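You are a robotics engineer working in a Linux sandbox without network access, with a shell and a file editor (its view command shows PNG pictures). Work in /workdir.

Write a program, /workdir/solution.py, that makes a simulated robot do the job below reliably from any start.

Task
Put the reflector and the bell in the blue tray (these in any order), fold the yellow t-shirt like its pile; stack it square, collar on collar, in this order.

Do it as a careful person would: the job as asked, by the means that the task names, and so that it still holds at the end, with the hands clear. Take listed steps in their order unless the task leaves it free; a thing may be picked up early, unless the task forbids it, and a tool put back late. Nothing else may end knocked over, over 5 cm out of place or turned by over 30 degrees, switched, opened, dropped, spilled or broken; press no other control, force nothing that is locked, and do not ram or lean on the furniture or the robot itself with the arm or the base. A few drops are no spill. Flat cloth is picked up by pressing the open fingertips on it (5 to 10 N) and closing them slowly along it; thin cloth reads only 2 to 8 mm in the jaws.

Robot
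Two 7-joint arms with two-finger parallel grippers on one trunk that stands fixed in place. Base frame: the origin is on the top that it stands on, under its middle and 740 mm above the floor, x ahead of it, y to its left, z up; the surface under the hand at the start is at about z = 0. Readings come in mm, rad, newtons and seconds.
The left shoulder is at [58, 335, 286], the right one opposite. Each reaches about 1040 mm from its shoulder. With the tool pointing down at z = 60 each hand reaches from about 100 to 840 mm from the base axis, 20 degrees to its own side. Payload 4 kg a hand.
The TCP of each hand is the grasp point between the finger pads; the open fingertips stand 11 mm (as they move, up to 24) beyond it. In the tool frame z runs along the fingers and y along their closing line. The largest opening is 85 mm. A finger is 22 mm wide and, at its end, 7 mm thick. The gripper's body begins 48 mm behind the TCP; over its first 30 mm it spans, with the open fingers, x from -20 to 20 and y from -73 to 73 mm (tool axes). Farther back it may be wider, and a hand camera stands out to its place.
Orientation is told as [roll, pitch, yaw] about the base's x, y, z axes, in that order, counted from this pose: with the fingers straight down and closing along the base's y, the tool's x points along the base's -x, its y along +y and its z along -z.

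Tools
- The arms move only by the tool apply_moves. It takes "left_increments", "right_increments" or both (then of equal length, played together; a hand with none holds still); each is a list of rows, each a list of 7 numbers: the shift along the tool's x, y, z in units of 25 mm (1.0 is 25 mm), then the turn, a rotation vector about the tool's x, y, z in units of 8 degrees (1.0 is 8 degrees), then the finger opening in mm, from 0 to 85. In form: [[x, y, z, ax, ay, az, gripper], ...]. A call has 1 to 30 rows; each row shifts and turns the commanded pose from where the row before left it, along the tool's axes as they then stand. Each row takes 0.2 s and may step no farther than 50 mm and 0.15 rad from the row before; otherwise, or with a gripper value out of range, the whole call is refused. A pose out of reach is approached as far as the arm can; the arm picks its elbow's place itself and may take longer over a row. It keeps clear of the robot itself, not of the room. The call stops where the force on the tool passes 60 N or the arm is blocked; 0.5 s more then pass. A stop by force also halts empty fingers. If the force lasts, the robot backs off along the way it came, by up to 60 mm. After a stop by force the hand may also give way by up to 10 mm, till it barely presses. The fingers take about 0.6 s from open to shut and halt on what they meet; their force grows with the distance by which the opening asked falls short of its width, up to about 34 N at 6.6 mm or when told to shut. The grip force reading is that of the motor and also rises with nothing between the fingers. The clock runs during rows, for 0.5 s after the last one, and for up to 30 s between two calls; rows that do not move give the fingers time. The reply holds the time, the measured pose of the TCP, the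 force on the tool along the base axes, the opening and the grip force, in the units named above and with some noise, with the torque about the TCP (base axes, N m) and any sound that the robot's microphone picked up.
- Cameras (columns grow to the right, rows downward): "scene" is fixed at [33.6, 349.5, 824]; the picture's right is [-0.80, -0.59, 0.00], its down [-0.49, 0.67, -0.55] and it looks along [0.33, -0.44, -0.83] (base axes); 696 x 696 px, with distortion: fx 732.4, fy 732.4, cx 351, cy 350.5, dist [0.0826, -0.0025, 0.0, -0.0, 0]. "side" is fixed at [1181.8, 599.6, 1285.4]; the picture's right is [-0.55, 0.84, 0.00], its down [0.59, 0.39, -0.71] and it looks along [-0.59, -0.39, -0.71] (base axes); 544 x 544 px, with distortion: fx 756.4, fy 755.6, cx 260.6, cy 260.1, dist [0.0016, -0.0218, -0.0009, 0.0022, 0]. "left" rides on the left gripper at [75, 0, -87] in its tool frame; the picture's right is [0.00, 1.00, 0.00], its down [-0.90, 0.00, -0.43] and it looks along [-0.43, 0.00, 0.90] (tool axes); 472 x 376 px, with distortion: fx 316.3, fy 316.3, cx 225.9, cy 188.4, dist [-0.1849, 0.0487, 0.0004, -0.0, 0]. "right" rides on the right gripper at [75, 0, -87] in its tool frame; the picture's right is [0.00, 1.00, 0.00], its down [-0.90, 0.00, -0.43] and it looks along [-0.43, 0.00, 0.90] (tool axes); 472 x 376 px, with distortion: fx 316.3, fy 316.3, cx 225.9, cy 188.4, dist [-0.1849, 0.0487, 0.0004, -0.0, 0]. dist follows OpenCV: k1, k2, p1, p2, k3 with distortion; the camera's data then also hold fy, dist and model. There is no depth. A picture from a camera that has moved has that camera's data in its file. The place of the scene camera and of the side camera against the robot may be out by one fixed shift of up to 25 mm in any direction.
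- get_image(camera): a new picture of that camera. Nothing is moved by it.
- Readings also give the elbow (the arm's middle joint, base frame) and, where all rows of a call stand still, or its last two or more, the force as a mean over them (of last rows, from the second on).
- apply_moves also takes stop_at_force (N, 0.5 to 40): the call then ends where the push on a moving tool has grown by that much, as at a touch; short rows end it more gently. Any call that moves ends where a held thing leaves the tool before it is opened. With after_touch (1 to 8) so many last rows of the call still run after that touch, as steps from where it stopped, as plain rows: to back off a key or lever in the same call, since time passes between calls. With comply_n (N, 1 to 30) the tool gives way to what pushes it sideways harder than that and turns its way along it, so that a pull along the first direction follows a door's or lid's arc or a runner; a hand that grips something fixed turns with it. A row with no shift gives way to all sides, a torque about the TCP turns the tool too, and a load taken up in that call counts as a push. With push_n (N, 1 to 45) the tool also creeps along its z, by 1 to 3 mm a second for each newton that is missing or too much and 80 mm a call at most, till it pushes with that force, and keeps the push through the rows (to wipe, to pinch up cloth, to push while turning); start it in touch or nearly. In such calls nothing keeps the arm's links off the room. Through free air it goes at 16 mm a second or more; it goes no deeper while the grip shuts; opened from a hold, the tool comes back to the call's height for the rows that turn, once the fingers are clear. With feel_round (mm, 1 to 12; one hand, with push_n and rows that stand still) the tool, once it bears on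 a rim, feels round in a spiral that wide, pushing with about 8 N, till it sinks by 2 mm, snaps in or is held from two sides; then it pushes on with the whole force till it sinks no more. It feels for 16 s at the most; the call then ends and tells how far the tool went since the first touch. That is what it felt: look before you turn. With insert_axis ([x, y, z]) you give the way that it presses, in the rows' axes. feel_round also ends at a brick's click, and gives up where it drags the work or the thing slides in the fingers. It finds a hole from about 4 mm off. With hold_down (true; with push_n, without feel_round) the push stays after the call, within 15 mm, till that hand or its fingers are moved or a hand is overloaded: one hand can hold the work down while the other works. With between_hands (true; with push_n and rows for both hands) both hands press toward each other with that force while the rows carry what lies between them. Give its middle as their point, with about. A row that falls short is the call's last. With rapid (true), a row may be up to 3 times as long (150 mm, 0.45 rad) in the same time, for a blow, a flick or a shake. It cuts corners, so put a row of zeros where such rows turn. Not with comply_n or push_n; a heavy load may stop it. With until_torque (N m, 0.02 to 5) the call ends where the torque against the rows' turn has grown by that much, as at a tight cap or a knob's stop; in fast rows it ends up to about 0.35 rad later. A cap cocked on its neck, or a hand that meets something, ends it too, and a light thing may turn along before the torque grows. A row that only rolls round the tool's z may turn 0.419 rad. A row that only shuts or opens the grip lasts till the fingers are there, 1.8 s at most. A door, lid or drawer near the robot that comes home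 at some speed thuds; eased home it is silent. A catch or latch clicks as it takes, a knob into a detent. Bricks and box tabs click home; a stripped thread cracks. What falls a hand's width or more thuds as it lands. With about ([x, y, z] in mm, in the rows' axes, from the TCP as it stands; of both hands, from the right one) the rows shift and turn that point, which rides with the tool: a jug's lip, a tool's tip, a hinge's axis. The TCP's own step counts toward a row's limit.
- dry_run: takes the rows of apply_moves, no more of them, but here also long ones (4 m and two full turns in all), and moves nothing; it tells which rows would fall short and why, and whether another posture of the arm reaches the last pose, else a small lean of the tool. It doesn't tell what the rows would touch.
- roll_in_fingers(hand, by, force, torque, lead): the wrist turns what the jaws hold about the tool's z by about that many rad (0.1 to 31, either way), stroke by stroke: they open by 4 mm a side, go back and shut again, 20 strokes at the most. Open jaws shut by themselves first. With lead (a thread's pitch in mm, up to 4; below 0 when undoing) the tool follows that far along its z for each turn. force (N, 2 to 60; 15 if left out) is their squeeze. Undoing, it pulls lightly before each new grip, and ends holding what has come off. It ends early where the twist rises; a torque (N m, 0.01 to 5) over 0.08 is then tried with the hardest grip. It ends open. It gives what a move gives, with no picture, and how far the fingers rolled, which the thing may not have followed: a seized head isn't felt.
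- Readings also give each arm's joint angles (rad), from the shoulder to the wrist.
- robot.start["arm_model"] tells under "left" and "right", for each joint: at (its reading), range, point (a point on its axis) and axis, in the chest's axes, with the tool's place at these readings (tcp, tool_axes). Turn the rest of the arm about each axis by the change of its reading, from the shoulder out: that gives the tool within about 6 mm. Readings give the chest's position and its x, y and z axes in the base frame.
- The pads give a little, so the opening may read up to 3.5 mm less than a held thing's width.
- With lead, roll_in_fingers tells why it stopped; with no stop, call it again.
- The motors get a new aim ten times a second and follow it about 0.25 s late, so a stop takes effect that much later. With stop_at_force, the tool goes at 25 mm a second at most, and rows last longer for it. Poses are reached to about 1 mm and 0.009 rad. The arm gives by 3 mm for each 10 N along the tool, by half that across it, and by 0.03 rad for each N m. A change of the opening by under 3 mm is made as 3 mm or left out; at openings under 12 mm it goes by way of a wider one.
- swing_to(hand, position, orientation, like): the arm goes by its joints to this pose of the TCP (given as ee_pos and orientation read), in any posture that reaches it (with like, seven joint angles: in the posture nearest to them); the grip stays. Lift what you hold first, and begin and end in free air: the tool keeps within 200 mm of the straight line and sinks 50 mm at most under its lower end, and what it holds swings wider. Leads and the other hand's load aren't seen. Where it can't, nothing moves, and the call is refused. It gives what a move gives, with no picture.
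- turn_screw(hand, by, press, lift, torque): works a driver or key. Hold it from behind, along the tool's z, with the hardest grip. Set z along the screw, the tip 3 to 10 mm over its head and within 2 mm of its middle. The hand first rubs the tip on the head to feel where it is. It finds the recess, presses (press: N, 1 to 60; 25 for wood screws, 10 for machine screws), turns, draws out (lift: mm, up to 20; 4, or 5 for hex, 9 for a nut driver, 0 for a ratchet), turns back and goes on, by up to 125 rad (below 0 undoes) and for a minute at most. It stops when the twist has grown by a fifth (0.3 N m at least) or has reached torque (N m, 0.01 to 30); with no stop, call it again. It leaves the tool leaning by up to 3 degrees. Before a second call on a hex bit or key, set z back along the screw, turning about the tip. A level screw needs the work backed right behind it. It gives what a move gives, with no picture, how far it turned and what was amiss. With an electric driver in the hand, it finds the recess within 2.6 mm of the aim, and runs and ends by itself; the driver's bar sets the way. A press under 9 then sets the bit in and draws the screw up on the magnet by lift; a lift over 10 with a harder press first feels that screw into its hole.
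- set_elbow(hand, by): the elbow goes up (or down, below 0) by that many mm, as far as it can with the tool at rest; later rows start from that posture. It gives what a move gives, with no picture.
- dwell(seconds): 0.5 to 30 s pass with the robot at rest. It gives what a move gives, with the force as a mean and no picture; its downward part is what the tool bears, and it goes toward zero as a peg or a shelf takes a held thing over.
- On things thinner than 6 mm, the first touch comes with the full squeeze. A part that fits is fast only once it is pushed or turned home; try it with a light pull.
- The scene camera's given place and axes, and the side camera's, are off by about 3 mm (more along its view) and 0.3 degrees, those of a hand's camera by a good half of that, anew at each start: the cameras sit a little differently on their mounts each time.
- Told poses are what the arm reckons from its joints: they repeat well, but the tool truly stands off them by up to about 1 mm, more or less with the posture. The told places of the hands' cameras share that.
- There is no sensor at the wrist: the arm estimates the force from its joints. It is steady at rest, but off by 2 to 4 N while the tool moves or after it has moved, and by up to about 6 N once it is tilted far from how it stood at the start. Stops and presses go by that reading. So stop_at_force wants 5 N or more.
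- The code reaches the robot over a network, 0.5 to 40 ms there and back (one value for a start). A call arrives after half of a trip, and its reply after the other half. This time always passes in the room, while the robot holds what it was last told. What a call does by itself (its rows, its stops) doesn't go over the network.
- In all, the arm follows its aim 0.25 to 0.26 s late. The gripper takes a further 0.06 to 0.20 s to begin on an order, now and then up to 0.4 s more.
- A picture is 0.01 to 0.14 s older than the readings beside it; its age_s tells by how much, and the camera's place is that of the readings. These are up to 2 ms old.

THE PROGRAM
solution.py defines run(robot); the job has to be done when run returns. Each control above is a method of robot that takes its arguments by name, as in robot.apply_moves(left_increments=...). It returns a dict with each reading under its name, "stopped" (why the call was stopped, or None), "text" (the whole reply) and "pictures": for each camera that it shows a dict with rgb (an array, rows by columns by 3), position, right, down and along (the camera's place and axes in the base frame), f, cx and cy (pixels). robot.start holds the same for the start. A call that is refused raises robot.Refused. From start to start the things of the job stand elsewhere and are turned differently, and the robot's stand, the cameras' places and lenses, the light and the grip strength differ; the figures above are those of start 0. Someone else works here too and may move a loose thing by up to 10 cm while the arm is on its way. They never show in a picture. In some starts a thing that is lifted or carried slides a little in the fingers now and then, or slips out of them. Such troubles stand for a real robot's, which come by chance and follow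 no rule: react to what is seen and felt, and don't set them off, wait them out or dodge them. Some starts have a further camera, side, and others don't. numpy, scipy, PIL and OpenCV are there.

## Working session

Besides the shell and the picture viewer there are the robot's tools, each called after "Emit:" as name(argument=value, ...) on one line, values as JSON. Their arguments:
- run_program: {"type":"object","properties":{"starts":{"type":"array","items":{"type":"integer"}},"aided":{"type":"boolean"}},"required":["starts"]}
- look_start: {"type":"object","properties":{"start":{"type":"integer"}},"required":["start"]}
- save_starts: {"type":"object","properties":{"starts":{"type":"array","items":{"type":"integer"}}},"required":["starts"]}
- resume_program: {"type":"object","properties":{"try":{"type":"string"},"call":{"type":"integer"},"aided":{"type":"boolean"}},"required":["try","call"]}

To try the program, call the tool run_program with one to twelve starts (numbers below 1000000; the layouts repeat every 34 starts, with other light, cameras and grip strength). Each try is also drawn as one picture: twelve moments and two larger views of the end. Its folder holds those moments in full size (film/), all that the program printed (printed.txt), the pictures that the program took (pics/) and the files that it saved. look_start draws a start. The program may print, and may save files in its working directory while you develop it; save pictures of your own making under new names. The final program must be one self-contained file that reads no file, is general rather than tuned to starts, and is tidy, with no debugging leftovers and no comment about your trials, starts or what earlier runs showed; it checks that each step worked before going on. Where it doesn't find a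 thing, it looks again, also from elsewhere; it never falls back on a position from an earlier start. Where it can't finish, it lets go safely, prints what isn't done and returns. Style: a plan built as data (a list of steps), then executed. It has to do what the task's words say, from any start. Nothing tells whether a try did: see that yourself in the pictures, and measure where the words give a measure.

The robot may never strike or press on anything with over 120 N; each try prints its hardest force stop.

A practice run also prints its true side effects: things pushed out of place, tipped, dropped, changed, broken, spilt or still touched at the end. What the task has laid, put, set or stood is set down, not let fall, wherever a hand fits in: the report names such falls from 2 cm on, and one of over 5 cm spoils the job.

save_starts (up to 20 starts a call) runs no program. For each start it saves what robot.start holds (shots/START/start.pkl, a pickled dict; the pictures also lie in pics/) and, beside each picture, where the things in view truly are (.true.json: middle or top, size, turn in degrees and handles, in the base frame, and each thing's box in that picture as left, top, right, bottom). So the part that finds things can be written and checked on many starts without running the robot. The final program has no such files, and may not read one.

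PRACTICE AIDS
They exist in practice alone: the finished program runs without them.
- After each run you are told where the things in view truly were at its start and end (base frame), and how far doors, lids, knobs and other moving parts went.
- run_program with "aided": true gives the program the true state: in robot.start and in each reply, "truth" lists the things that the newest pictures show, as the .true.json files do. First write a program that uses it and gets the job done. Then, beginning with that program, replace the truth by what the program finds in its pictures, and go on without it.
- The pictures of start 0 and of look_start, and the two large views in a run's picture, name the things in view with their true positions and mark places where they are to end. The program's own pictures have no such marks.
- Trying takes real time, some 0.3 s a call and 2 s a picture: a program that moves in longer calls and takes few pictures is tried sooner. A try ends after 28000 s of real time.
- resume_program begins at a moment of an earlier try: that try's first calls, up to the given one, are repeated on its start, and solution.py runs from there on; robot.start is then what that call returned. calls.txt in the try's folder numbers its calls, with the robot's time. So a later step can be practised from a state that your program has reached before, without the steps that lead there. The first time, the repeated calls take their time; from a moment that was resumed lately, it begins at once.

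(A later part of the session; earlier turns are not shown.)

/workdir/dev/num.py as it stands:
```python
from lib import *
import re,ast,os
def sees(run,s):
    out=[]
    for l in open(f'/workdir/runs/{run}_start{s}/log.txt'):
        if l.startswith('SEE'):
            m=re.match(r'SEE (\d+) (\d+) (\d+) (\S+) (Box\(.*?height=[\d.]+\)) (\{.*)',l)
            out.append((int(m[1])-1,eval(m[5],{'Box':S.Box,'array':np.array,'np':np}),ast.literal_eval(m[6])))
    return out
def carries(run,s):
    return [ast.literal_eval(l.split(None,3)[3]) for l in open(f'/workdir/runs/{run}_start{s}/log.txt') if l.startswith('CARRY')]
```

```bash
cd /workdir; cat src/f_scene.py src/g_cloth.py
```

```text
# ---------------------------------------------------------------- the scene and the small things

FINDERS = {"tray": (find_tray, 120.0), "pile": (find_pile, 165.0),
           "reflector": (find_reflector, 70.0), "bell": (find_bell, 70.0)}
# The overview: for each picture the hands' (bearing outward in degrees, radius, lean outward in degrees).
OVERVIEW = [{"left": (50, 400, 10), "right": (50, 400, 10)}, {"left": (0, 430, 20), "right": (0, 430, 20)},
            {"left": (-45, 450, 0)}]
CARRY_HEIGHT, TRAY_FLOOR, TRAY_SLOTS = 50.0, 4.0, (38.0, -38.0)


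def resting_on(pose):
    """The pose in which a leaning fingertip's lower edge is where the middle of the tip was."""
    return pose + [*(6 * pose[4:]), 7 * np.sin(np.linalg.norm(pose[4:])), 0, 0, 0]


class Scene:
    """The arms and all that has been seen on the table."""

    def __init__(self, robot):
        self.arms = Arms(robot)
        self.sheet = Sheet((-250, -1150), (1050, 1150), 3.5)
        self.views, self.fixed, self.things = [], [], {}
        self.table = self.seen = self.shirt = self.place = self.frame = self.cloth = None
        self.held = []

    def note(self, name, box):
        self.things[name] = box
        self.arms.limits.boxes = self.fixed + [box for name, box in self.things.items() if name in ("tray", "pile")]

    def map_table(self):
        self.table, self.fixed, self.seen = table_map(self.views, self.sheet)
        rear = -np.sign(across(heading(self.table.angle))[0]) * (self.table.width / 2 + 500)
        self.fixed.append(Box(self.table.point(0.0, rear), self.table.angle, 4000.0, 1000.0, 2000.0))

    def spot(self, name, views, sheet):
        allowed = self.table.distance(sheet.xy) < (-22 if name == "bell" else 10)
        return next(filter(None, (FINDERS[name][0](view, sheet, allowed) for view in views)), None)

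    def places_to_search(self, near):
        """Patches that cover the table within reach: first those not seen yet, then those near a place."""
        places = self.sheet.xy[::70, ::70].reshape(-1, 2)
        reach = np.min([np.linalg.norm(places - SHOULDER[hand][:2], axis=1) for hand in HANDS], 0)
        places = places[(self.table.distance(places) < 60) & (places[:, 0] > 100) & (reach < 850)]
        if near is not None:
            return places[np.argsort(np.linalg.norm(places - near, axis=1))]
        return places[np.argsort(self.sheet.read(cv2.blur(self.seen.astype(np.float32), (70, 70)), places))]

    def locate(self, name, hands=HANDS):
        """Measure a thing from close by; search the table if it is not where it was last seen."""
        radius, guess = FINDERS[name][1], self.things.get(name)
        places, views = iter(self.places_to_search(guess and guess.middle)), []
        for _ in range(16):
            if guess is None:
                place = next(places, None)
                if place is None:
                    break
                self.views.append(look_at(self.arms, disc(place, 230), avoid=views))
                self.map_table()
                guess = self.spot(name, self.views[-1:], self.sheet)
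                continue
            views.append(look_at(self.arms, disc(guess.middle, radius), hands=hands, avoid=views))
            box = self.spot(name, views[-1:], Sheet.around(guess.middle, radius + 130, 1.5))
            if box and np.linalg.norm(box.middle - guess.middle) < 30:
                self.note(name, box)
                return box
            guess = box
        raise Setback(f"the {name} was not found")


def survey(scene):
    """Bring the arms into their working posture and get an overview of the table."""
    arms = scene.arms
    arms.go_home()
    scene.views = []
    for stands in OVERVIEW:
        arms.travel({hand: from_polar(hand, [SIDE[hand] * np.radians(angle), radius, 450, 0, np.radians(lean), 0])
                     for hand, (angle, radius, lean) in stands.items()}, dict.fromkeys(HANDS, OPEN))
        scene.views += [snap(arms, hand) for hand in stands]
    scene.map_table()
    for name in FINDERS:
        box = scene.spot(name, [Mosaic(scene.views), *scene.views], scene.sheet)
        if box:
            scene.note(name, box)
    scene.locate("pile")
    scene.shirt = spot_shirt(scene, Mosaic(scene.views))


def spot_shirt(scene, view):
    """The box round the largest yellow cloth beside the pile."""
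    xy = scene.sheet.xy
    loose = (scene.things["pile"].distance(xy) > 25) & (scene.table.distance(xy) < 30)
    parts = blobs(Colours(*view.top(scene.sheet, 20.0)).yellow & loose, scene.sheet, 9000)
    return enclosing_box(xy[parts[0]], 110.0) if parts else None


def finger_room(middle, closing, opening, boxes):
    """The least distance from the two opened fingers to the boxes."""
    frame = Box(np.asarray(middle)[:2], closing, 0, 0)
    aside, along = np.meshgrid([-11, 0, 11], np.outer([1, -1], opening / 2 + np.array([0, 14])))
    return min((box.distance(frame.point(along, aside)).min() for box in boxes), default=np.inf)


def plan_pick(scene, name):
    """The hand, its opening and its poses (take, lift, carry, set down) for putting a thing in the tray."""
    thing, tray = scene.things[name], scene.things["tray"]
    heap = [scene.shirt] if scene.shirt else []
    others = [box for other, box in scene.things.items() if other != name] + heap
    slot = max((tray.point(along) for along in TRAY_SLOTS),
               key=lambda slot: min([box.distance(slot) for box in others if box is not tray] + [60]))
    grips = ([(90, thing.width), (0, thing.length)] if name == "reflector"
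             else [(degrees, thing.width) for degrees in (90, 70, 110, 50, 130)])
    points = np.array([at_height(thing.middle, 3), at_height(thing.middle, CARRY_HEIGHT),
                       at_height(slot, CARRY_HEIGHT), at_height(slot, 3 + TRAY_FLOOR)])
    limits, options = Limits(scene.fixed + heap + [scene.things["pile"]], scene.arms.limits.missed), []
    for (rank, (degrees, width)), hand, flip in itertools.product(enumerate(grips), HANDS, (False, True)):
        closing, opening = thing.angle + np.radians(degrees), min(width + 28, OPEN)
        turn = wrap(tray.angle + np.pi / 2 - closing, np.pi)
        turn -= flip * np.sign(turn) * np.pi
        track = Track(points, closing, 400, 1e4, turn * np.array([0, 0, 1, 1]), rolls=0.0)
        poses, cost = orient({hand: track}, limits)
        cost += over(width - 45) / 5 + rank + abs(turn)
        cost += 3 * over(6 - finger_room(thing.middle, closing, opening, others))
        options.append((cost, hand, opening, width, np.array([resting_on(pose) for pose in poses[hand]])))
    cost, *choice = min(options, key=lambda option: option[0])
    if cost > 3 * TOO_TIGHT:
        raise Setback(f"the {name} is out of reach")
    return choice


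def lower(arms, hand, pose, force):
    """Go down to a pose or until something is touched; tells how far above the pose the hand ended."""
    arms.add({hand: pose})
    arms.play(exact=False, stop_at_force=force)
    return arms.pose[hand][2] - pose[2]


def in_tray(scene, name):
    thing = scene.things.get(name)
    return thing is not None and scene.things["tray"].distance(thing.middle) < -15


def put_in_tray(scene, name):
    arms = scene.arms
    scene.locate("tray")
    scene.locate(name)
    if in_tray(scene, name):
        return
    hand, opening, width, (take, lift, carry, put) = plan_pick(scene, name)
    above = raised(take, 85)
    arms.travel({hand: above, OTHER[hand]: arms.aside(OTHER[hand], [above, take, carry])}, {hand: OPEN})
    view = snap(arms, hand)
    now = scene.spot(name, [view], Sheet.around(take[:2], 150, 1.5))
    slant = np.linalg.norm(view.position[:2] - take[:2]) / view.position[2]
    if now and np.linalg.norm(now.middle - scene.things[name].middle) > 9 + 16 * slant:
        scene.note(name, now)
        raise Setback(f"the {name} has moved")
    arms.add({hand: lift}, {hand: opening})
    arms.play()
    if lower(arms, hand, take, 10) > 6:
        raise Setback(f"the fingers came down on something beside the {name}")
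    arms.add(grips={hand: 0.0})
    arms.add(grips={hand: 0.0})
    arms.play()
    held = arms.width(hand)
    if abs(held - width) > 12:
        raise Setback(f"the {name} is not in the fingers")
    arms.add({hand: lift}, step=25)
    arms.add({hand: carry}, step=30)
    arms.play()
    if abs(arms.width(hand) - held) > 8:
        raise Setback(f"the {name} slipped out")
    if lower(arms, hand, raised(put, -4), 7) > 26:
        arms.add({hand: carry})
        arms.add({hand: lift}, step=30)
        arms.play()
        lower(arms, hand, raised(take, -4), 7)
        raise Setback(f"the way into the tray was not free for the {name}")
    scene.note(name, Box(put[:2], 0.0, *BELL_SIZE))
    arms.add(grips={hand: min(held + 14, OPEN)}, rows=2)
    arms.add({hand: raised(put, 80)}, step=25)
    arms.play()
    scene.locate("tray")
    scene.locate(name)
    if not in_tray(scene, name):
        raise Setback(f"the {name} is not in the tray")


def let_go(arms):
    """Set down whatever the hands hold, right where they are, and lift them clear."""
    arms.pose = arms.measured()
    holding = [hand for hand in HANDS if arms.grip[hand] < 1 and arms.width(hand) > 1]
    if holding:
        arms.add({hand: raised(arms.pose[hand], min(60 - arms.pose[hand][2], 0)) for hand in holding}, step=25)
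        arms.play(exact=False, stop_at_force=8)
        for hand in holding:
            lower(arms, hand, resting_on(raised(arms.pose[hand], 4 - arms.pose[hand][2])), 7)
    arms.add(grips={hand: min(arms.width(hand) + 24, OPEN) for hand in HANDS if arms.grip[hand] < 30}, rows=2)
    arms.add({hand: raised(arms.pose[hand], over(110 - arms.pose[hand][2])) for hand in HANDS}, step=25)
    arms.play()
# ---------------------------------------------------------------- seeing the shirt

# A spread shirt, measured from the middle of its hem as (toward the collar, aside).
SHIRT_LENGTH, BODY_HALF, ARMPIT, CUFF = 432.0, 158.0, 250.0, (332.0, 228.0)
SHIRT_AREA = 145000.0


@dataclass
class Corner:
    place: np.ndarray
    inward: np.ndarray
    angle: float        # between the edges right at the corner
    wide_angle: float   # between the edges a hand's width away

    def inside(self, depth):
        return self.place + depth * self.inward


def count_near(corners, places):
    return sum(any(np.linalg.norm(corner.place - place) < 60 for place in places) for corner in corners)


def grown(box, margin):
    return Box(box.middle, box.angle, box.length + 2 * margin, box.width + 2 * margin, box.height)


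def cover(box, view, sheet, z):
    """The cells of the plane at height z in which a picture shows a box."""
    corners = box.corners() - view.position[:2]
    levels = [view.position[:2] + corners * (view.position[2] - z) / (view.position[2] - h) for h in (0, box.height)]
    cells = (np.concatenate(levels) - sheet.low) / sheet.cell
    return cv2.fillConvexPoly(np.zeros(sheet.shape, np.uint8), cv2.convexHull(cells[:, ::-1].astype(np.int32)), 1) > 0


class Cloth:
    """The largest yellow cloth in the pictures, as it lies at height z; the pile is left out."""

    def __init__(self, views, middle, z, pile=None):
        self.sheet = sheet = Sheet.around(middle, 420, 2.0)
        self.colours = colours = Colours(*Mosaic(views).top(sheet, z))
        yellow = smoothed(colours.yellow, 1.0)
        for view in views if pile else []:
            yellow &= ~cover(grown(pile, 5), view, sheet, z)
        parts = blobs(ndimage.binary_opening(yellow, iterations=2), sheet, 12000)
        if not parts:
            raise Setback("the shirt is not in sight")
        self.mask = parts[0]
        self.area = self.mask.sum() * sheet.cell ** 2
        self.box = enclosing_box(sheet.xy[self.mask], 110.0)
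        self.distances = signed_distance(self.mask, sheet)
        line = max(cv2.findContours(self.mask.astype(np.uint8), cv2.RETR_EXTERNAL, cv2.CHAIN_APPROX_NONE)[0], key=len)
        self.edge = evenly(sheet.place(np.concatenate([line, line[:1]])[:, 0, ::-1]), 3.0)
        self.hidden = 3.0 * (sheet.read(cv2.erode(colours.seen.astype(np.uint8), np.ones((5, 5))), self.edge) < 1).sum()
        self.printed = print_mask(colours, self.mask, sheet)

    def distance(self, xy):
        return self.sheet.read(self.distances, xy, 100.0)

    def corners(self):
        """The places where the outline turns outward sharply."""
        edge = ndimage.gaussian_filter1d(self.edge, 0.8, axis=0, mode="wrap")
        back, ahead, far_back, far_ahead = (unit(np.roll(edge, steps, 0) - edge) for steps in (11, -11, 35, -35))
        inward = unit(back + ahead)
        angle, wide = (np.arccos(np.clip((a * b).sum(1), -1, 1)) for a, b in ((back, ahead), (far_back, far_ahead)))
        angle = np.where(self.distance(edge + 8 * inward) < 0, angle, np.pi)
        sharpest = (angle < np.radians(135)) & (angle == ndimage.minimum_filter1d(angle, 13, mode="wrap"))
        return [Corner(self.edge[k], inward[k], angle[k], wide[k]) for k in np.flatnonzero(sharpest)]

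    def far_corners(self, held):
        """Pairs of corners, the sharpest and farthest apart first; those just held come late."""
        return sorted(itertools.combinations(self.corners(), 2), key=lambda pair: (
            40 * (pair[0].angle + pair[1].angle) - np.linalg.norm(pair[0].place - pair[1].place)
            + 170 * count_near(pair, held)))

    def hem(self, held):
        """Two square corners with a straight edge as long as the hem between them, or None."""
        fits = []
        for pair in itertools.combinations(self.corners(), 2):
            width = np.linalg.norm(pair[0].place - pair[1].place)
            bulge = np.abs(self.distance(np.linspace(pair[0].place, pair[1].place, 20))).max()
            skew = sum(abs(angle - np.pi / 2) for corner in pair for angle in (corner.angle, corner.wide_angle))
            misfit = bulge + 15 * skew + over(2 * BODY_HALF - width) / 6 + over(width - 2 * BODY_HALF - 10)
            fits.append((misfit + 5 * count_near(pair, held) ** 2, pair))
        misfit, pair = min(fits, key=lambda fit: fit[0], default=(np.inf, None))
        return pair if misfit < 60 and self.area > 0.5 * SHIRT_AREA else None

    def spread_frame(self, guess, table):
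        """Where a flat shirt lies near a guess (the hem's middle, the collar's way), or None."""
        body = evenly(np.array([(ARMPIT - 50, -BODY_HALF), (0, -BODY_HALF), (0, BODY_HALF), (ARMPIT - 50, BODY_HALF)]), 10)
        place, misfit = fit_outline(self.sheet, self.mask, body, [*guess.middle, guess.angle])
        frame = Box(place[:2], place[2], 0, 0)
        shoulders = frame.point(np.array([340, 340, 375]), np.array([-95, 95, 0]))
        covered = (self.distance(shoulders) < 0) | (table.distance(shoulders) > 0)
        near = np.linalg.norm(frame.middle - guess.middle) < 70 and abs(frame.angle - guess.angle) < 0.25
        whole = covered.all() and self.area > 0.8 * SHIRT_AREA
        return frame if near and whole and np.percentile(np.abs(misfit), 85) < 14 else None

    def corners_at(self, places):
        corners = self.corners()
        return [min(corners, key=lambda corner: np.linalg.norm(corner.place - place)) for place in places]

    def shows_print(self):
        return self.printed.sum() * self.sheet.cell ** 2 > 500

    def ends(self, frame, half_width):
        """Between which distances along a frame's axis the cloth lies."""
        along, aside = frame.local(self.edge).T
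        along = along[np.abs(aside) < half_width]
        if len(along) < 10:
            raise Rumpled("the shirt does not lie where it was laid")
        return np.median(along[along < (along.min() + along.max()) / 2]), along.max()

    def sides(self, frame, low, high):
        """For each side of a frame's axis (1 is its left), how far out the cloth ends between two distances along it."""
        along, aside = frame.local(self.sheet.xy[self.mask]).T
        bands = [aside[np.abs(along - middle) < 3] for middle in np.linspace(low, high, 5)]
        if not all(len(band) for band in bands):
            raise Rumpled("the shirt does not lie where it was laid")
        return {side: np.median([(side * band).max() for band in bands]) for side in (1, -1)}
```

```bash
cd /workdir; cat src/h_fold.py src/i_steps.py
```

```text
# ---------------------------------------------------------------- planning the shirt's moves

# The folded shirt is a little narrower at the hem, so that the lower half stays hidden under the chest.
PACKET_LENGTH, HEM_HALF, SHOULDER_HALF = 229.0, 82.0, 88.0
EDGE_INSET, CORNER_INSET, HEM_STRETCH, HEM_DROP = 3.0, 8.0, 10.0, 420.0
CUFF_SPAN, CUFF_DROP = 415.0, 345.0
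PINCH_HEIGHT, PINCH_OPENING = 1.0, 36.0
STRIP_INSET, STRIP_OPENING, STRIP_TAKEN = 6.0, 40.0, 33.0
PACKET_INSET, PACKET_OPENING = 20.0, 56.0


def lay_way(end, axis, length, laid):
    """The way that lays hanging cloth out along an axis, moving against it and dragging the cloth a little."""
    taut = min(laid - 60, 0.75 * length)
    steps = [(laid + 35, length + 10), (laid - 0.4 * taut, length - 0.4 * taut), (laid - taut, length - taut + 5),
             (6, 16), (0, 10)]
    return np.array([at_height(end + along * axis, z) for along, z in steps])


def hang_tracks(pinches, span, last_span, way, axis):
    """Both hands lift their pinches (left, right), draw them apart, and follow the way side by side."""
    middle, line = np.mean(pinches, 0), pinches[0] - pinches[1]
    turn = wrap(bearing(across(axis)) - bearing(line))
    rise = ((0, PINCH_HEIGHT), (0, 90), (0.15, 220), (0.15, 225), (0.4, way[0, 2] + 25))
    middles = np.concatenate([[at_height(middle + share * (way[0, :2] - middle), z) for share, z in rise], way])
    turns = turn * np.array([0, 0, 0.4, 0.4, 0.7] + [1] * len(way))
    first = np.linalg.norm(line)
    spans = np.array([first, first, min(first + 20, span), *[span] * len(way), last_span, last_span])
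    offsets = np.column_stack([heading(bearing(line) + turns) * spans[:, None] / 2, 0 * spans])
    return {hand: Track(middles + SIDE[hand] * offsets, bearing(across(line)), 20, 8, turns) for hand in HANDS}


def arc_track(start, end, height, insist):
    """A pinch that is carried over in an arc, as when turning a page."""
    angles = np.linspace(0, np.pi, 5)
    xy = start + np.outer(1 - np.cos(angles), end - start) / 2
    z = np.linspace(PINCH_HEIGHT, height, 5) + 0.375 * np.linalg.norm(end - start) * np.sin(angles)
    return Track(np.column_stack([xy, z]), bearing(end - start), insist, 25)


def either_way(tracks):
    """The ways to share one or two tracks out to the hands."""
    return [dict(zip(hands, tracks)) for hands in (HANDS, HANDS[::-1])]


def easiest(options, limits):
    return min((orient(tracks, limits) for tracks in options), key=lambda result: result[1])


def side_track(frame, side, along, aside, line):
    """The arc that mirrors a place on one side of the shirt in a line along it."""
    end = side * (2 * line - aside) + 8
    return arc_track(frame.point(along, side * aside), frame.point(along, end), 12, 10)


def hem_track(frame, side, start, edge):
    return side_track(frame, side, start + 15, edge - EDGE_INSET, HEM_HALF + 8)


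def sleeve_track(frame, side, along, aside):
    """A sleeve that does not lie stretched out has slack, and so is drawn farther over."""
    return side_track(frame, side, along, aside, SHOULDER_HALF + 12 - np.clip(CUFF[1] - aside, 0, 45) / 4)


def half_tracks(frame, length, half_width):
    """The arcs that bring the hem of the narrow strip up toward the shoulders; the pinches take up some cloth."""
    end = 2 * (length - PACKET_LENGTH - STRIP_TAKEN) - STRIP_INSET
    return [arc_track(frame.point(STRIP_INSET, aside), frame.point(end, aside), 22, 20)
            for aside in (half_width - 20, 20 - half_width)]


def stack_tracks(packet, pile, asides, short):
    """Lift the packet by its fold, hang it over the pile's collar end, or short of it, and lay it front up."""
    length = packet.length - PACKET_INSET
    lifts = [(PACKET_INSET, 4), (55, 110), (150, length + 50)]
    touch = packet.length / 2 - short
    end = min(touch - length + 5, PACKET_INSET + 5 - packet.length / 2)
    lay = [(-60, length + 35), (touch - 40, length + 30), (touch, length + 8), (touch - 12, length - 25),
           (end + 0.62 * length, 0.68 * length), (end + 0.25 * length, 0.33 * length), (end, 14)]
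    turns = wrap(pile.angle + np.pi - packet.angle) * np.repeat([0, 1], [len(lifts), len(lay)])
    leans = np.outer(np.arange(len(turns)) >= len(turns) - 2, 0.5 * heading(pile.angle))
    return {hand: Track(np.array([at_height(packet.point(along - packet.length / 2, aside), z) for along, z in lifts]
                                 + [at_height(pile.point(along, -aside), pile.height + z) for along, z in lay]),
                        packet.angle, 60, 15, turns, leans, rolls=2.0)
            for hand, aside in zip(HANDS, asides)}


def plan_stack(packet, pile, limits):
    """The tracks that go as far beyond the pile's collar end as the arms let them."""
    options = [(short, stack_tracks(packet, pile, asides, short))
               for asides in ((62, -62), (72, -40), (40, -72)) for short in (-25, 0, 25)]
    return min(options, key=lambda option: orient(option[1], limits)[1] + option[0] / 2)[1]


def room(scene, xy):
    """The distance from places on the table to the nearest thing or part of the robot."""
    feet = np.array([(0, 0), SHOULDER["left"][:2], SHOULDER["right"][:2]])
    return np.min([box.distance(xy) for box in scene.arms.limits.boxes]
                  + [np.linalg.norm(xy - foot, axis=-1) - 55 for foot in feet], 0)


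def awkward(xy, hands=HANDS):
    """A rough measure of how far the hands have to lean to get to places on the table."""
    reach = [np.linalg.norm(xy - SHOULDER[hand][:2], axis=-1) for hand in hands]
    return np.min([(over(280 - r) / 85) ** 2 + (over(r - 660) / 85) ** 2 for r in reach], 0)


def frames_to_try(scene, rough_cost, count):
    """The frames (middle, angle) that a rough cost finds best, no two of them alike."""
    grid = np.array(list(itertools.product(np.arange(90, 700, 12), np.arange(-700, 701, 14),
                                           np.radians(np.arange(-45, 46, 5)))))
    grid = grid[(scene.table.distance(grid) < -20) & (room(scene, grid[:, :2]) > 15)]

    def at(points):
        return grid[:, None, :2] + turned(np.array(points, float)[None], grid[:, 2:])

    cost, found = rough_cost(at) + (grid[:, 2] / 0.4) ** 2, []
    left = cost.copy()
    for _ in range(count):
        best = left.argmin()
        found.append((cost[best], Box(grid[best, :2], grid[best, 2], 0, 0)))
        left[np.linalg.norm((grid - grid[best]) * [1.5, 1, 200], axis=1) < 45] = np.inf
    return found


def choose_frame(scene):
    """Where to spread the shirt for folding: the middle of its hem and the direction of its collar."""
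    body = [(SHIRT_LENGTH, 0), *itertools.product(np.linspace(0, 370, 9), np.linspace(-BODY_HALF, BODY_HALF, 7))]
    hem, cuffs = mirrored([(0, BODY_HALF)]), mirrored([CUFF])

    def rough_cost(at):
        cost = (over(22 - room(scene, at(body))) / 8).max(1) ** 2
        cost += (over(45 - room(scene, at(hem))) / 15).sum(1) + (over(30 - room(scene, at(cuffs))) / 18).sum(1)
        cost += ((over(scene.table.distance(at(hem)) + 30) / 6) ** 2).sum(1)
        cost += ((over(scene.table.distance(at(cuffs)) + 25) / 14) ** 2).sum(1)
        cost += (over(scene.table.distance(at(body))).max(1) / 45) ** 2
        cost += sum(awkward(at([(0, SIDE[hand] * BODY_HALF), (SHIRT_LENGTH, SIDE[hand] * BODY_HALF)]), [hand]).sum(1)
                    for hand in HANDS)
        return cost

    def full_cost(frame):
        axis = heading(frame.angle)
        way = lay_way(frame.point(15), axis, HEM_DROP, HEM_DROP)[[0, 2, 4]]
        lay = {hand: Track(way + at_height(SIDE[hand] * BODY_HALF * across(axis), 0), frame.angle, 20, 8)
               for hand in HANDS}
        moves = [[lay], either_way(half_tracks(frame, SHIRT_LENGTH, HEM_HALF))]
        moves += [either_way([hem_track(frame, side, 0, BODY_HALF), sleeve_track(frame, side, *np.subtract(CUFF, 12))])
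                  for side in (1, -1)]
        return sum(easiest(options, scene.arms.limits)[1] for options in moves) / 3

    return min(frames_to_try(scene, rough_cost, 5), key=lambda found: found[0] + full_cost(found[1]))[1]


def opening_tracks(scene, pinches):
    """Lift two far corners, draw them apart, and lay the shirt out with its lower edge away from the robot."""
    frame = scene.place
    far = next(along for along in range(390, 0, -10) if along < 240
               or scene.table.distance(frame.point(along, np.array([BODY_HALF, -BODY_HALF]))).max() < -55)
    near = max(far - CUFF_DROP, 50)
    last = next(span for span in np.arange(CUFF_SPAN, 0, -20) if span < 280
                or room(scene, frame.point(near, np.array([span, -span]) / 2)).min() > 35)
    way = lay_way(frame.point(near), heading(frame.angle), CUFF_DROP, far - near)
    return hang_tracks(pinches, CUFF_SPAN, last, way, heading(frame.angle))


def spreading_tracks(scene, pinches):
    """Hang the shirt by its hem, held taut so that it does not roll over, and lay it out in its place."""
    axis, span = heading(scene.place.angle), 2 * (BODY_HALF - CORNER_INSET)
    way = lay_way(scene.place.point(15), axis, HEM_DROP, HEM_DROP)
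    tracks = hang_tracks(pinches, span + HEM_STRETCH, span + HEM_STRETCH, way, axis)
    for hand, track in tracks.items():
        track.points[-1, :2] -= SIDE[hand] * (HEM_STRETCH - 4) / 2 * across(axis)
    return tracks


def crosswise_tracks(scene, pinches, side):
    """Hang the shirt by its hem and set it down with the hem turned by a right angle."""
    axis, span = side * across(heading(scene.place.angle)), 2 * (BODY_HALF - CORNER_INSET)
    way = lay_way(scene.place.point(185) - 70 * axis, axis, HEM_DROP, 130)
    return hang_tracks(pinches, span, span, way, axis)
# ---------------------------------------------------------------- handling the shirt

def backed_off(pose, distance):
    return pose - np.concatenate([distance * tool_axes(pose)[:, 2], np.zeros(3)])


def holding(arms, hands):
    return [hand for hand in hands if 0.8 < arms.width(hand) < 22]


def work_fingers(arms, hands, openings):
    """Append rows that set the openings in turn; the hands sway by a hair, so that no row waits for the fingers."""
    poses = {hand: arms.pose[hand] for hand in hands}
    for opening, sway in itertools.product(openings, (1.2, 0.0)):
        arms.add({hand: pose + [*(sway * heading(pose[3])), 0, 0, 0, 0] for hand, pose in poses.items()},
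                 dict.fromkeys(hands, float(opening)))


def pinch(arms, poses, opening):
    """Press the open fingertips on the cloth and close them slowly along it; ease off if they stick."""
    arms.pose = arms.measured()
    arms.add({hand: raised(pose, 14) for hand, pose in poses.items()})
    arms.add(poses, rows=2)
    work_fingers(arms, poses, [*np.arange(opening, 12, -7), 0])
    arms.play()
    for _ in range(3):
        stuck = [hand for hand in poses if arms.width(hand) > 14]
        if stuck:
            arms.add({hand: raised(arms.pose[hand], 2) for hand in stuck}, rows=3)
            arms.play()
    return len(holding(arms, poses)) == len(poses)


def release(arms, hands):
    work_fingers(arms, hands, [34, 34])
    arms.add({hand: backed_off(arms.pose[hand], 40) for hand in hands}, step=20)
    arms.add({hand: raised(arms.pose[hand], 50) for hand in hands})
    arms.play()


def follow_holding(arms, paths, step):
    """Follow paths that begin where the hands are; if the cloth slips out of one, go to their nearer end."""
    arms.follow(paths, step)
    if arms.play(exact=False) and len(holding(arms, paths)) == len(paths):
        return True
    off = sum(np.linalg.norm(path[:, :3] - arms.pose[hand][:3], axis=1) for hand, path in paths.items())
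    reached = off.argmin()
    if holding(arms, paths):
        arms.follow({hand: path[reached::-1] if 2 * reached < len(off) - 1 else path[reached:]
                     for hand, path in paths.items()}, step)
        arms.play()
    return False


def draw_apart(arms, paths, step):
    """Lift the cloth and widen the hands' distance until it is taut; returns the rest of the paths, no wider."""
    spans = np.linalg.norm(paths["left"][:, :2] - paths["right"][:, :2], axis=1)
    if spans[3] - spans[2] < 15:
        return paths
    if not follow_holding(arms, {hand: path[:3] for hand, path in paths.items()}, step):
        return None
    arms.add({hand: path[3] for hand, path in paths.items()})
    taut = not arms.play(exact=False, stop_at_force=7)
    span = np.linalg.norm(arms.pose["left"][:2] - arms.pose["right"][:2]) - 12 if taut else np.inf
    narrower = np.zeros_like(paths["left"])
    narrower[:, :2] = over(spans - span)[:, None] / 2 * unit(paths["left"][:, :2] - paths["right"][:, :2])
    return {hand: (path - SIDE[hand] * narrower)[3:] for hand, path in paths.items()}


def carry_cloth(scene, options, opening=PINCH_OPENING, step=ROW_SHIFT, hang=False):
    """Pinch the cloth, carry it along the easiest of the tracks and let go; tells whether it came along."""
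    arms = scene.arms
    paths, cost = easiest(options, arms.limits)
    if cost > TOO_TIGHT:
        raise Setback("the shirt is out of reach")
    for path in paths.values():
        path[0] = resting_on(path[0])
    resting = {OTHER[hand]: arms.aside(OTHER[hand], paths[hand]) for hand in paths if len(paths) == 1}
    arms.travel({**resting, **{hand: raised(path[0], 70) for hand, path in paths.items()}}, dict.fromkeys(paths, opening))
    carried = pinch(arms, {hand: path[0] for hand, path in paths.items()}, opening)
    if carried:
        rest = draw_apart(arms, paths, step) if hang else paths
        carried = rest is not None and follow_holding(arms, rest, step)
        scene.held = [arms.pose[hand][:2] for hand in paths]
    release(arms, paths)
    return carried


def see_shirt(scene, z=4.0):
    """Look at the shirt where it is expected, and from elsewhere until all of its outline has been seen."""
    views, problem = [], Setback("the shirt is not in sight")
    for _ in range(5):
        if scene.shirt is None:
            survey(scene)
            continue
        outline = grown(scene.shirt, 25).corners()
        points = evenly(np.concatenate([outline, outline[:1]]), 90)
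        points = scene.shirt.middle + 0.9 * (points - scene.shirt.middle)
        try:
            views.append(look_at(scene.arms, np.column_stack([points, 0 * points[:, 0]]), nearest=400, avoid=views))
            cloth = Cloth(views, scene.shirt.middle, z, scene.things["pile"])
        except Setback as setback:
            scene.shirt, problem = None, setback
            continue
        scene.shirt = cloth.box
        if cloth.hidden < 10 or len(views) > 2:
            scene.cloth = cloth
            return cloth
    raise problem


def expect(scene, frame, low, high, half_width):
    scene.shirt = Box(frame.point((low + high) / 2), frame.angle, high - low, 2 * half_width, 110.0)


def within_reach(scene, cloth, wished, depth=2.0):
    """The place on the cloth nearest to a wished one where the fingers find table and room."""
    places = cloth.sheet.xy[cloth.distances < -depth]
    places = places[(scene.table.distance(places) < -12) & (room(scene, places) > 20)]
    if not len(places):
        raise Setback("the shirt cannot be reached")
    nearest = places[np.linalg.norm(places - wished, axis=1).argmin()]
    return wished if np.linalg.norm(nearest - wished) < cloth.sheet.cell else nearest


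def hem_pinches(scene, cloth, corners):
    """Where to take the hem by two corners, in their order."""
    line = unit(corners[0].place - corners[1].place)
    inward = across(line) * np.sign(across(line) @ (corners[0].inward + corners[1].inward))
    return [within_reach(scene, cloth, corner.place + EDGE_INSET * inward - sign * CORNER_INSET * line)
            for corner, sign in zip(corners, (1, -1))]


def left_first(scene, corners):
    return sorted(corners, key=lambda corner: -scene.place.local(corner.place)[1])


def turn_over(scene, cloth):
    """Swap the hands on the hem, by way of setting it down crosswise, and spread the shirt on its other face."""
    pinches = hem_pinches(scene, cloth, cloth.corners_at(scene.frame.point(0, np.array([BODY_HALF, -BODY_HALF]))))
    if carry_cloth(scene, [crosswise_tracks(scene, pinches, side) for side in (1, -1)], hang=True):
        expect(scene, scene.place, 20, 350, 170)
        cloth = see_shirt(scene)
        swapped = cloth.corners_at(scene.held[::-1])
        if count_near(swapped, scene.held) == 2:
            carry_cloth(scene, [spreading_tracks(scene, hem_pinches(scene, cloth, swapped))], hang=True)


def spread_shirt(scene):
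    """Lay the shirt out flat, front down: first by two far corners, to free the hem, then by the hem."""
    scene.place = scene.place or choose_frame(scene)
    for _ in range(9):
        cloth = see_shirt(scene)
        scene.frame = cloth.spread_frame(scene.place, scene.table)
        if scene.frame and not cloth.shows_print():
            return
        hem = cloth.hem(scene.held)
        if scene.frame:
            turn_over(scene, cloth)
        elif hem:
            carry_cloth(scene, [spreading_tracks(scene, hem_pinches(scene, cloth, left_first(scene, hem)))], hang=True)
        else:
            corners = sorted(cloth.far_corners(scene.held)[0], key=lambda corner: -corner.place[1])
            pinches = [within_reach(scene, cloth, corner.inside(14)) for corner in corners]
            carry_cloth(scene, [opening_tracks(scene, pinches)], hang=True)
        expect(scene, scene.place, 0, SHIRT_LENGTH, CUFF[1])
    raise Setback("the shirt does not lie flat")


def sleeve_pinch(scene, side):
    """The place (along, aside) nearest to the tip of a sleeve that sticks out, or None."""
    places = scene.cloth.sheet.xy[scene.cloth.distances < -9]
    local = scene.frame.local(places) * [1, side]
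    free = ((scene.table.distance(places) < -16) & (room(scene, places) > 38)
            & (local[:, 0] > 250) & (local[:, 1] > SHOULDER_HALF + 22))
    return local[free][(local[free] @ [0.7, 1.0]).argmax()] if free.any() else None


def fold_side(scene, side):
    """Fold one side of the shirt, with its sleeve, over onto the back; again, if a part stays out."""
    frame = scene.frame
    for _ in range(4):
        edge, sleeve = scene.cloth.sides(frame, 20, 60)[side], sleeve_pinch(scene, side)
        tracks = [] if sleeve is None else [sleeve_track(frame, side, *sleeve)]
        if edge > HEM_HALF + 35:
            tracks.append(hem_track(frame, side, scene.cloth.ends(frame, 70)[0], edge))
        if not tracks:
            return
        carry_cloth(scene, either_way(tracks), step=35)
        see_shirt(scene, 7.0)
    raise Setback("the shirt's side does not stay folded")


def collar_end(scene, frame):
    """How far along the frame the collar ends; where it hangs over the table's edge, a part is out of sight."""
    end = scene.cloth.ends(frame, 75)[1]
    return max(end, SHIRT_LENGTH - 10) if scene.table.distance(frame.point(end)) > 5 else end


def fold_half(scene):
    """Bring the hem up toward the shoulders."""
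    frame, cloth = scene.frame, scene.cloth
    low, high = cloth.sides(frame, 25, 90), cloth.sides(frame, 290, 350)
    hem, chest = (frame.point(along, (sides[1] - sides[-1]) / 2)
                  for along, sides in ((cloth.ends(frame, 50)[0], low), (320, high)))
    scene.frame = frame = Box(hem, bearing(chest - hem), 0, 0)
    length = collar_end(scene, frame)
    tracks = half_tracks(frame, length, (low[1] + low[-1]) / 2)
    for track in tracks:
        track.points[0, :2] = within_reach(scene, cloth, track.points[0, :2])
    if not carry_cloth(scene, either_way(tracks), STRIP_OPENING):
        raise Setback("the hem did not come along")
    expect(scene, frame, length - PACKET_LENGTH - 20, length + 20, SHOULDER_HALF + 20)
    see_shirt(scene, 14.0)


def stack(scene):
    """Turn the packet over onto the pile, collar on collar."""
    frame, cloth = scene.frame, scene.cloth
    fold, end = cloth.ends(frame, 50)[0], collar_end(scene, frame)
    aside = frame.local(cloth.sheet.xy[cloth.mask])[:, 1].mean()
    packet = Box(frame.point((fold + end) / 2, aside), frame.angle, end - fold, 2 * SHOULDER_HALF)
    pile = scene.locate("pile")
    carry_cloth(scene, [plan_stack(packet, pile, scene.arms.limits)], PACKET_OPENING, step=35)
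    look_at(scene.arms, disc(pile.middle, 170), nearest=400)
```

```bash
cd /workdir; cat dev/hooks.py dev/x4.py dev/lib.py dev/final.py dev/stages.py dev/widths.py dev/replay.py dev/mock.py
```

```text
# ---- experiment
import os, time, pickle
START=int(os.getcwd().split('start')[-1]); VAR=START//34
LOG=open('log.txt','w')
def log(*a): print(*a,file=LOG,flush=True)
_call=Arms.call
def call(self,control,**k):
    t0=time.time(); _call(self,control,**k); r=self.reading
    dev=[np.round(np.linalg.norm(posture(h,pose_from_reading(h,r))[2][14]-r[h+'_elbow'])) for h in HANDS]
    log(self.robot.n,control,'t %.1f real %.0f'%(r['time'],time.time()-t0),r['stopped'],[(h[0],r[h+'_ee_pos'],r[h+'_ft_force'],r[h+'_gripper_width']) for h in HANDS],'elb',*dev)
    if 'reach' in r['text'] or 'block' in str(r['stopped']): log('   TEXT',repr([l for l in r['text'].split('\n') if 'reach' in l or 'short' in l]),[r[h+'_joint angles'] for h in HANDS])
Arms.call=call
TRUTH={}
class Rob:
    def __init__(s,r): s.r=r; s.start=r.start; s.Refused=r.Refused; s.n=0; s.note(r.start)
    def note(s,x):
        for t in x.get('truth',[]):
            if not (t['name'].startswith('folded') and t['centre'][2]<20): TRUTH[t['name']]=t
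    def __getattr__(s,n):
        def f(**k):
            x=getattr(s.r,n)(**k); s.note(x); s.n+=1; return x
        return f
_snap=snap; VIEWS=[]
def snap(arms,hand,*a,**k):
    v=_snap(arms,hand,*a,**k); VIEWS.append(v)
    pickle.dump(dict(v.__dict__,hand=hand,truth=dict(TRUTH)),open('v%03d.pkl'%len(VIEWS),'wb')); log('VIEW',len(VIEWS),hand); return v
_see=see_shirt
def see_shirt(scene,*a,**k):
    c=_see(scene,*a,**k); log('SEE',len(VIEWS),scene.arms.robot.n,round(c.area),c.hidden,scene.frame or scene.place,TRUTH.get('yellow t-shirt',{})); return c
_easiest=easiest
_carry=carry_cloth
def carry_cloth(scene,options,*a,**k):
    p,c=_easiest(options,scene.arms.limits)
    log('CARRY',scene.arms.robot.n,round(c,1),{h:np.round(np.r_[q[0,:3],np.degrees(q[0,3:]),q[-1,:3],np.degrees(q[-1,3:])]).tolist() for h,q in p.items()})
    D=lambda v: v.__dict__ if isinstance(v,Box) else v
    pickle.dump(dict(table=D(scene.table),shirt=D(scene.shirt),frame=D(scene.frame),place=D(scene.place),fixed=[b.__dict__ for b in scene.fixed],things={n:b.__dict__ for n,b in scene.things.items()}),open('state%03d.pkl'%scene.arms.robot.n,'wb'))
    r=_carry(scene,options,*a,**k); log('CARRIED',r)
    if not r: print('LOST',end=' ')
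    return r
_pinch=pinch
def pinch(arms,poses,*a,**k):
    r=_pinch(arms,poses,*a,**k); print([arms.width(h) for h in poses],end=' '); return r
if VAR%2==1: SHOULDER_HALF=78.; STRIP_INSET,STRIP_OPENING,STRIP_TAKEN=3.,28.,27.
def attempt(scene,f,*a):
    for k in range(3):
        try: return f(scene,*a)
        except Setback as e:
            print('SETBACK',f.__name__,e); log('SETBACK',e); let_go(scene.arms)
            if f.__name__.startswith(('fold','stack')): see_shirt(scene,7.)
    raise Setback('gave up')
def run(robot):
    robot=Rob(robot); scene=Scene(robot)
    survey(scene)
    for name in ('reflector','bell'): attempt(scene,put_in_tray,name)
    try:
        attempt(scene,spread_shirt); attempt(scene,fold_side,1); attempt(scene,fold_side,-1); attempt(scene,fold_half); attempt(scene,stack)
        log('END',len(VIEWS),TRUTH)
        look_at(scene.arms,disc(scene.things['pile'].middle,170),nearest=400,avoid=VIEWS[-1:])
    except Setback as e:
        print('SETBACK',e)
import sys, glob, pickle, types, numpy as np, cv2
sys.path.insert(0,'/workdir/dev')
from mont import mont
S=types.ModuleType('sol'); sys.modules['sol']=S
for f in sorted(glob.glob('/workdir/src/*.py')): exec(compile(open(f).read(),f,'exec'),S.__dict__)
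def views(run,s):
    out=[]
    for f in sorted(glob.glob(f'/workdir/runs/{run}_start{s}/v*.pkl')):
        v=S.View.__new__(S.View); v.__dict__.update(pickle.load(open(f,'rb'))); out.append(v)
    return out
def show(ims,cols,w,h=None): mont([np.ascontiguousarray(i[...,::-1]) for i in ims],'/workdir/view/m.jpg',cols,w,h)
def px(sheet,xy): 
    c=(np.asarray(xy)[...,:2]-sheet.low)/sheet.cell; return np.round(c[...,::-1]).astype(np.int32)
def poly(im,sheet,xy,col=(0,255,0),closed=True,th=1): cv2.polylines(im,[px(sheet,xy)],closed,col,th)
def dot(im,sheet,xy,col=(255,0,0),r=3): cv2.circle(im,tuple(map(int,px(sheet,xy))),r,col,-1)
def text(im,t,at=(5,20),s=.6): cv2.putText(im,str(t),at,0,s,(0,255,0),2 if s>.5 else 1)
def geo(L):
    g=pickle.load(open('/workdir/dev/geo.pkl','rb'))[L]
    sc=types.SimpleNamespace(table=S.Box(**g['table']),fixed=[S.Box(**b) for b in g['fixed']],things={k:S.Box(**g[k]) for k in ('tray','pile')},cuffs=g['cuffs'],heap=g['heap'])
    sc.arms=types.SimpleNamespace(limits=S.Limits(sc.fixed+list(sc.things.values()))); return sc
def draw(sc,L=''):
    sh=S.Sheet((-200,-900),(1000,900),5.); im=np.zeros(sh.shape+(3,),np.uint8)
    cv2.fillPoly(im,[px(sh,sc.table.corners())],(110,75,50))
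    for b in sc.fixed: poly(im,sh,b.corners(),(255,255,255))
    cv2.fillPoly(im,[px(sh,sc.things['tray'].corners())],(0,60,200)); cv2.fillPoly(im,[px(sh,sc.things['pile'].corners())],(200,170,0))
    dot(im,sh,sc.things['pile'].point(100),(0,0,0))
    for c in ((0,0),(60,330),(60,-330)): dot(im,sh,c,(200,200,200),10)
    poly(im,sh,sc.cuffs,(255,0,255),False); text(im,L); return im,sh
# final.py TRY[:k]... : last top view, in the true pile's frame
from lib import *
import os
def pile_truth(V,s):
    T=([pickle.load(open('/workdir/dev/piles.pkl','rb')).get(int(s)%34)]+[v.truth['folded yellow t-shirt'] for v in V if 'folded yellow t-shirt' in v.truth])[-1]
    return S.Box(np.array(T['centre'][:2]),np.radians(T['yaw']+90),229.,189.,42.)
def crop(v,p,z,W,R=175):
    g=np.linspace(-R,R,W); P=np.dstack([p.point(-g[:,None]+0*g[None],-g[None]+0*g[:,None]),np.full((W,W),z)])
    im=cv2.remap(v.rgb,v.pixels(P).astype(np.float32),None,cv2.INTER_CUBIC)
    to=lambda xy:np.round((R-p.local(xy)[...,::-1])*W/(2*R)).astype(np.int32)
    return im,to
if __name__=='__main__':
    ims=[]; W=int(os.environ.get('W',380))
    for a in sys.argv[1:]:
        a,_,k=a.partition(':'); run,s=a.split('_start'); V=views(run,s); p=pile_truth(V,s)
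        top=[i for i,v in enumerate(V) if -S.unit(np.r_[p.middle,50]-v.position)[2]>.8]; k=int(k) if k else top[-1]; v=V[k]; T=v.truth['yellow t-shirt']
        im,to=crop(v,p,58.,W); cv2.polylines(im,[to(p.corners())],True,(0,255,0),1)
        for c in T['corners']: cv2.circle(im,tuple(map(int,to(np.array(c)))),3,(255,0,0),-1)
        text(im,f"{run}_{s} top {T['top_z']:.0f} z {T['centre'][2]:.0f}",s=.5); ims.append(im)
        print(a,'centre',p.local(T['centre']).round(),'neck',p.local(T['neck']).round(),'corners',p.local(np.array(T['corners'])).round().astype(int).tolist(),'top',T['top_z'],T['lies_open'])
    show(ims,int(os.environ.get('C',4)),W,W)
# usage: stages.py RUN starts...  rectified picture of every SEE, and the last view
from lib import *
import os,ast,re
run=sys.argv[1]; W=int(os.environ.get('W',280)); N=int(os.environ.get('N',7)); ims=[]
for s in sys.argv[2:]:
    V=views(run,s); L=[l.split() for l in open(f'/workdir/runs/{run}_start{s}/log.txt') if l.startswith('SEE')]
    idx=[int(l[1])-1 for l in L][1:]+[len(V)-1]; row=[]
    for k in idx[:N]:
        v=V[k]; T=v.truth['yellow t-shirt']; c=np.array(T['centre'][:2]); z=T['centre'][2]
        R=290 if T['lies_open']>.4 or z<8 else 170
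        sh=S.Sheet.around(c,R,2*R/W); im=v.top(sh,z if z<30 else 60)[0].copy(); text(im,f'{s} v{k}',s=.5); row.append(im)
    ims+=row+[np.zeros((W,W,3),np.uint8)]*(N-len(row))
show(ims,N,W,W)
from lib import *
from num import *
run=sys.argv[1]
for s in sys.argv[2:]:
    V=views(run,s); E=sees(run,s); C=carries(run,s); g=geo(int(s)%34)
    n=[i for i,c in enumerate(C) if abs(list(c.values())[0][8]-12)<1]
    if len(n)<2 or len(E)<=n[-1]+1: continue
    k,fr,T=E[n[-1]+1]; c=S.Cloth([V[k]],np.array(T['centre'][:2]),9.,g.things['pile']); al,a=fr.local(c.sheet.xy[c.mask]).T
    w=lambda x:(lambda b:'%3.0f/%3.0f'%(b.max(),-b.min()) if len(b) else '  -    ')(a[np.abs(al-x)<3])
    sl=[]
    for i in n:
        for q in C[i].values():
            p0,p1=fr.local(q[:2]),fr.local(q[6:8])
            if p0[0]>200: sl.append('(%.0f,%.0f>%.0f)'%(p0[0],p0[1],p1[1]))
    P=''
    if len(E)>n[-1]+2:
        k,f2,T=E[n[-1]+2]; c2=S.Cloth([V[k]],np.array(T['centre'][:2]),14.,g.things['pile']); P='fold %.0f neck %.0f (z %.0f) top %.0f'%(c2.ends(f2,50)[0],f2.local(T['neck'])[0],T['neck'][2],T['top_z'])
    print(s,*[w(x) for x in (25,110,220,300,350,385)],*sl,'edge %.0f'%next(x for x in range(200,900,2) if g.table.distance(fr.point(x))>0),P)
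# flow test: recorded cloth views, kinematic mock arms
from lib import *
import mock, os
from num import sees
run,s=sys.argv[1:3]; os.makedirs('/tmp/m_start'+s,exist_ok=True); os.chdir('/tmp/m_start'+s)
V=views(run,s); idx=[int(l.split()[1])-1 for l in open(f'/workdir/runs/{run}_start{s}/log.txt') if l.startswith('SEE')]
M=mock.load_solution(); rob=M.Rob(mock.Mock(int(s),M)); sc=M.Scene(rob); g=geo(int(s)%34)
sc.table=M.Box(**g.table.__dict__); sc.fixed=[M.Box(**b.__dict__) for b in g.fixed]
for k,b in g.things.items(): sc.note(k,M.Box(**b.__dict__))
it=iter(idx)
def see(scene,z=4.):
    v=V[next(it)]; c=M.Cloth([v],np.array(v.truth['yellow t-shirt']['centre'][:2]),z,scene.things['pile']); scene.cloth=c; scene.shirt=c.box
    M.look_at(scene.arms,M.disc(c.box.middle,250),nearest=400); print('\nsee',c.area,scene.frame); return c
M.see_shirt=see; M.Scene.locate=lambda self,n: self.things[n]
sc.arms.go_home()
M.spread_shirt(sc); M.fold_side(sc,1); M.fold_side(sc,-1); M.fold_half(sc); M.stack(sc); print('time',sc.arms.reading['time'])
import sys, os, pickle, json, glob, copy, numpy as np, importlib.util, time
from scipy.spatial.transform import Rotation as Rot
D=np.diag([-1.,1,-1])
def load_solution(path='/workdir/solution.py'):
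    sp=importlib.util.spec_from_file_location('sol',path); m=importlib.util.module_from_spec(sp); sys.modules['sol']=m; sp.loader.exec_module(m); return m
class Mock:
    class Refused(Exception): pass
    def __init__(s,start,S):
        s.S=S; s.start=pickle.load(open(f'/workdir/shots/{start%34}/start.pkl','rb'))
        s.truth=sum((json.load(open(f))['things'] for f in glob.glob(f'/workdir/shots/{start%34}/pics/*.true.json')),[])
        if not any(t['name'].startswith('folded') for t in s.truth): s.truth.append(dict(name='folded yellow t-shirt',centre=[300,450,31],size=[189,229,21],yaw=90))
        s.start['truth']=s.truth; s.r=dict(s.start); s.rows=0
    def setp(s,h,p,R,rough):
        s.r[h+'_ee_pos']=list(np.round(p,1)); s.r[h+'_orientation']=list(Rot.from_matrix(R@D).as_euler('xyz'))
        s.r[h+'_joint angles']=list(rough)
        pose=s.S.pose_from_reading(h,s.r); j,_,b=s.S.posture(h,pose); s.r[h+'_joint angles']=list(j); s.r[h+'_elbow']=b[14]
    def swing_to(s,hand,position,orientation,like):
        s.r=dict(s.r); s.setp(hand,position,Rot.from_euler('xyz',orientation).as_matrix()@D,like); return s.r
    def apply_moves(s,**k):
        s.r=dict(s.r)
        for h in ('left','right'):
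            rows=k.get(h+'_increments')
            if rows is None: continue
            assert 1<=len(rows)<=30; n=len(rows)
            p=np.array(s.r[h+'_ee_pos']); R=Rot.from_euler('xyz',s.r[h+'_orientation']).as_matrix()@D
            for r in rows:
                assert np.linalg.norm(r[:3])*25<=50 and np.radians(np.linalg.norm(r[3:6])*8)<=.15 and 0<=r[6]<=85,r
                p=p+R@np.array(r[:3])*25; R=R@Rot.from_rotvec(np.radians(np.array(r[3:6])*8)).as_matrix()
                s.setp(h,p,R,s.r[h+'_joint angles'])
            s.r[h+'_gripper_width']=max(r[6],3.0)
        s.r['time']+=n*.2+.5; s.r['text']=''; s.r['stopped']=None
        return s.r
    def get_image(s,camera):
        return dict(pictures=s.start['pictures'],truth=s.truth)
if __name__=='__main__':
    os.makedirs('/tmp/m_start'+sys.argv[1],exist_ok=True); os.chdir('/tmp/m_start'+sys.argv[1])
    S=load_solution(); t=time.time(); S.run(Mock(int(sys.argv[1]),S)); print('cpu',time.time()-t)
```

```bash
cd /workdir; export OMP_NUM_THREADS=1; C=3 W=420 python3 dev/final.py 017_start204 017_start226 017_start212 017_start230 017_start240 017_start244 017_start257 017_start239 017_start270; cd dev; python3 widths.py 017 204 226 212 230 240 244 257 239 270
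```

```text
017_start204 centre [-19. -18.] neck [115. -37.] corners [[111, 53], [-115, 77], [-119, -90], [83, -126]] top 80.0 0.31
017_start226 centre [-14.  -8.] neck [115. -25.] corners [[112, 65], [-100, 89], [-118, -85], [120, -81]] top 79.0 0.3
017_start212 centre [-17.  -9.] neck [122.   4.] corners [[102, 92], [-114, 83], [-115, -99], [111, -95]] top 81.0 0.34
017_start230 centre [-73.  -0.] neck [36. 34.] corners [[10, -112], [32, 91], [-174, 58], [-153, -93]] top 78.0 0.29
017_start240 centre [-12.   4.] neck [126.  26.] corners [[121, -59], [128, 80], [-104, 93], [-113, -74]] top 83.0 0.31
017_start244 centre [-25.   1.] neck [113. -10.] corners [[111, -76], [100, 89], [-120, 81], [-117, -86]] top 81.0 0.3
017_start257 centre [-25.   3.] neck [118.  19.] corners [[114, -60], [115, 73], [-134, 67], [-114, -76]] top 86.0 0.28
017_start239 centre [-25.   5.] neck [116.   4.] corners [[109, -71], [99, 92], [-127, 84], [-123, -76]] top 82.0 0.3
017_start270 centre [-21.  -5.] neck [95. 21.] corners [[76, -113], [81, 90], [-122, 66], [-110, -93]] top 76.0 0.29
204  70/ 94  79/ 91  87/ 87  91/ 83  93/ 86  94/ 83 (332,233>-25) (350,-176>7) edge 418 fold 188 neck 419 (z 2) top 45
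226  67/ 88  80/ 91  85/ 92  86/ 91  86/ 95  79/ 96 (331,231>-23) (326,-217>31) edge 386 fold 4 neck 405 (z -31) top 32
212  83/ 89  91/ 89  94/ 93  98/ 92 100/ 95 100/ 94 (335,237>-30) (315,-222>33) edge 422 fold 196 neck 425 (z 2) top 39
230  84/ 80  87/ 83  85/ 84  85/ 83  75/ 77   -     (282,192>-2) (252,-182>13) edge 362 fold 170 neck 373 (z 2) top 76
240  82/ 83  86/ 85  90/ 78  91/ 74  89/ 72   -     (302,231>-43) (325,-183>34) edge 354 fold 197 neck 394 (z -33) top 53
244  94/ 49  97/ 59  93/ 75  88/ 76  83/ 79  78/ 74 (349,185>-19) (336,-220>52) edge 374 fold 184 neck 383 (z -46) top 50
257  70/ 83  74/ 83  77/ 81  79/ 74  80/ 70  79/ 67 (314,222>-37) (349,-172>23) edge 390 fold 188 neck 408 (z -22) top 54
239  79/ 88  80/ 86  78/ 85  79/ 83  79/ 85  76/ 86 (344,205>-28) (327,-215>50) edge 420 fold 200 neck 428 (z 2) top 44
270  78/ 89  81/ 91  80/ 88  83/ 87  82/ 86  82/ 87 (337,232>-44) (326,-234>62) edge 460 fold 224 neck 431 (z 2) top 47
```

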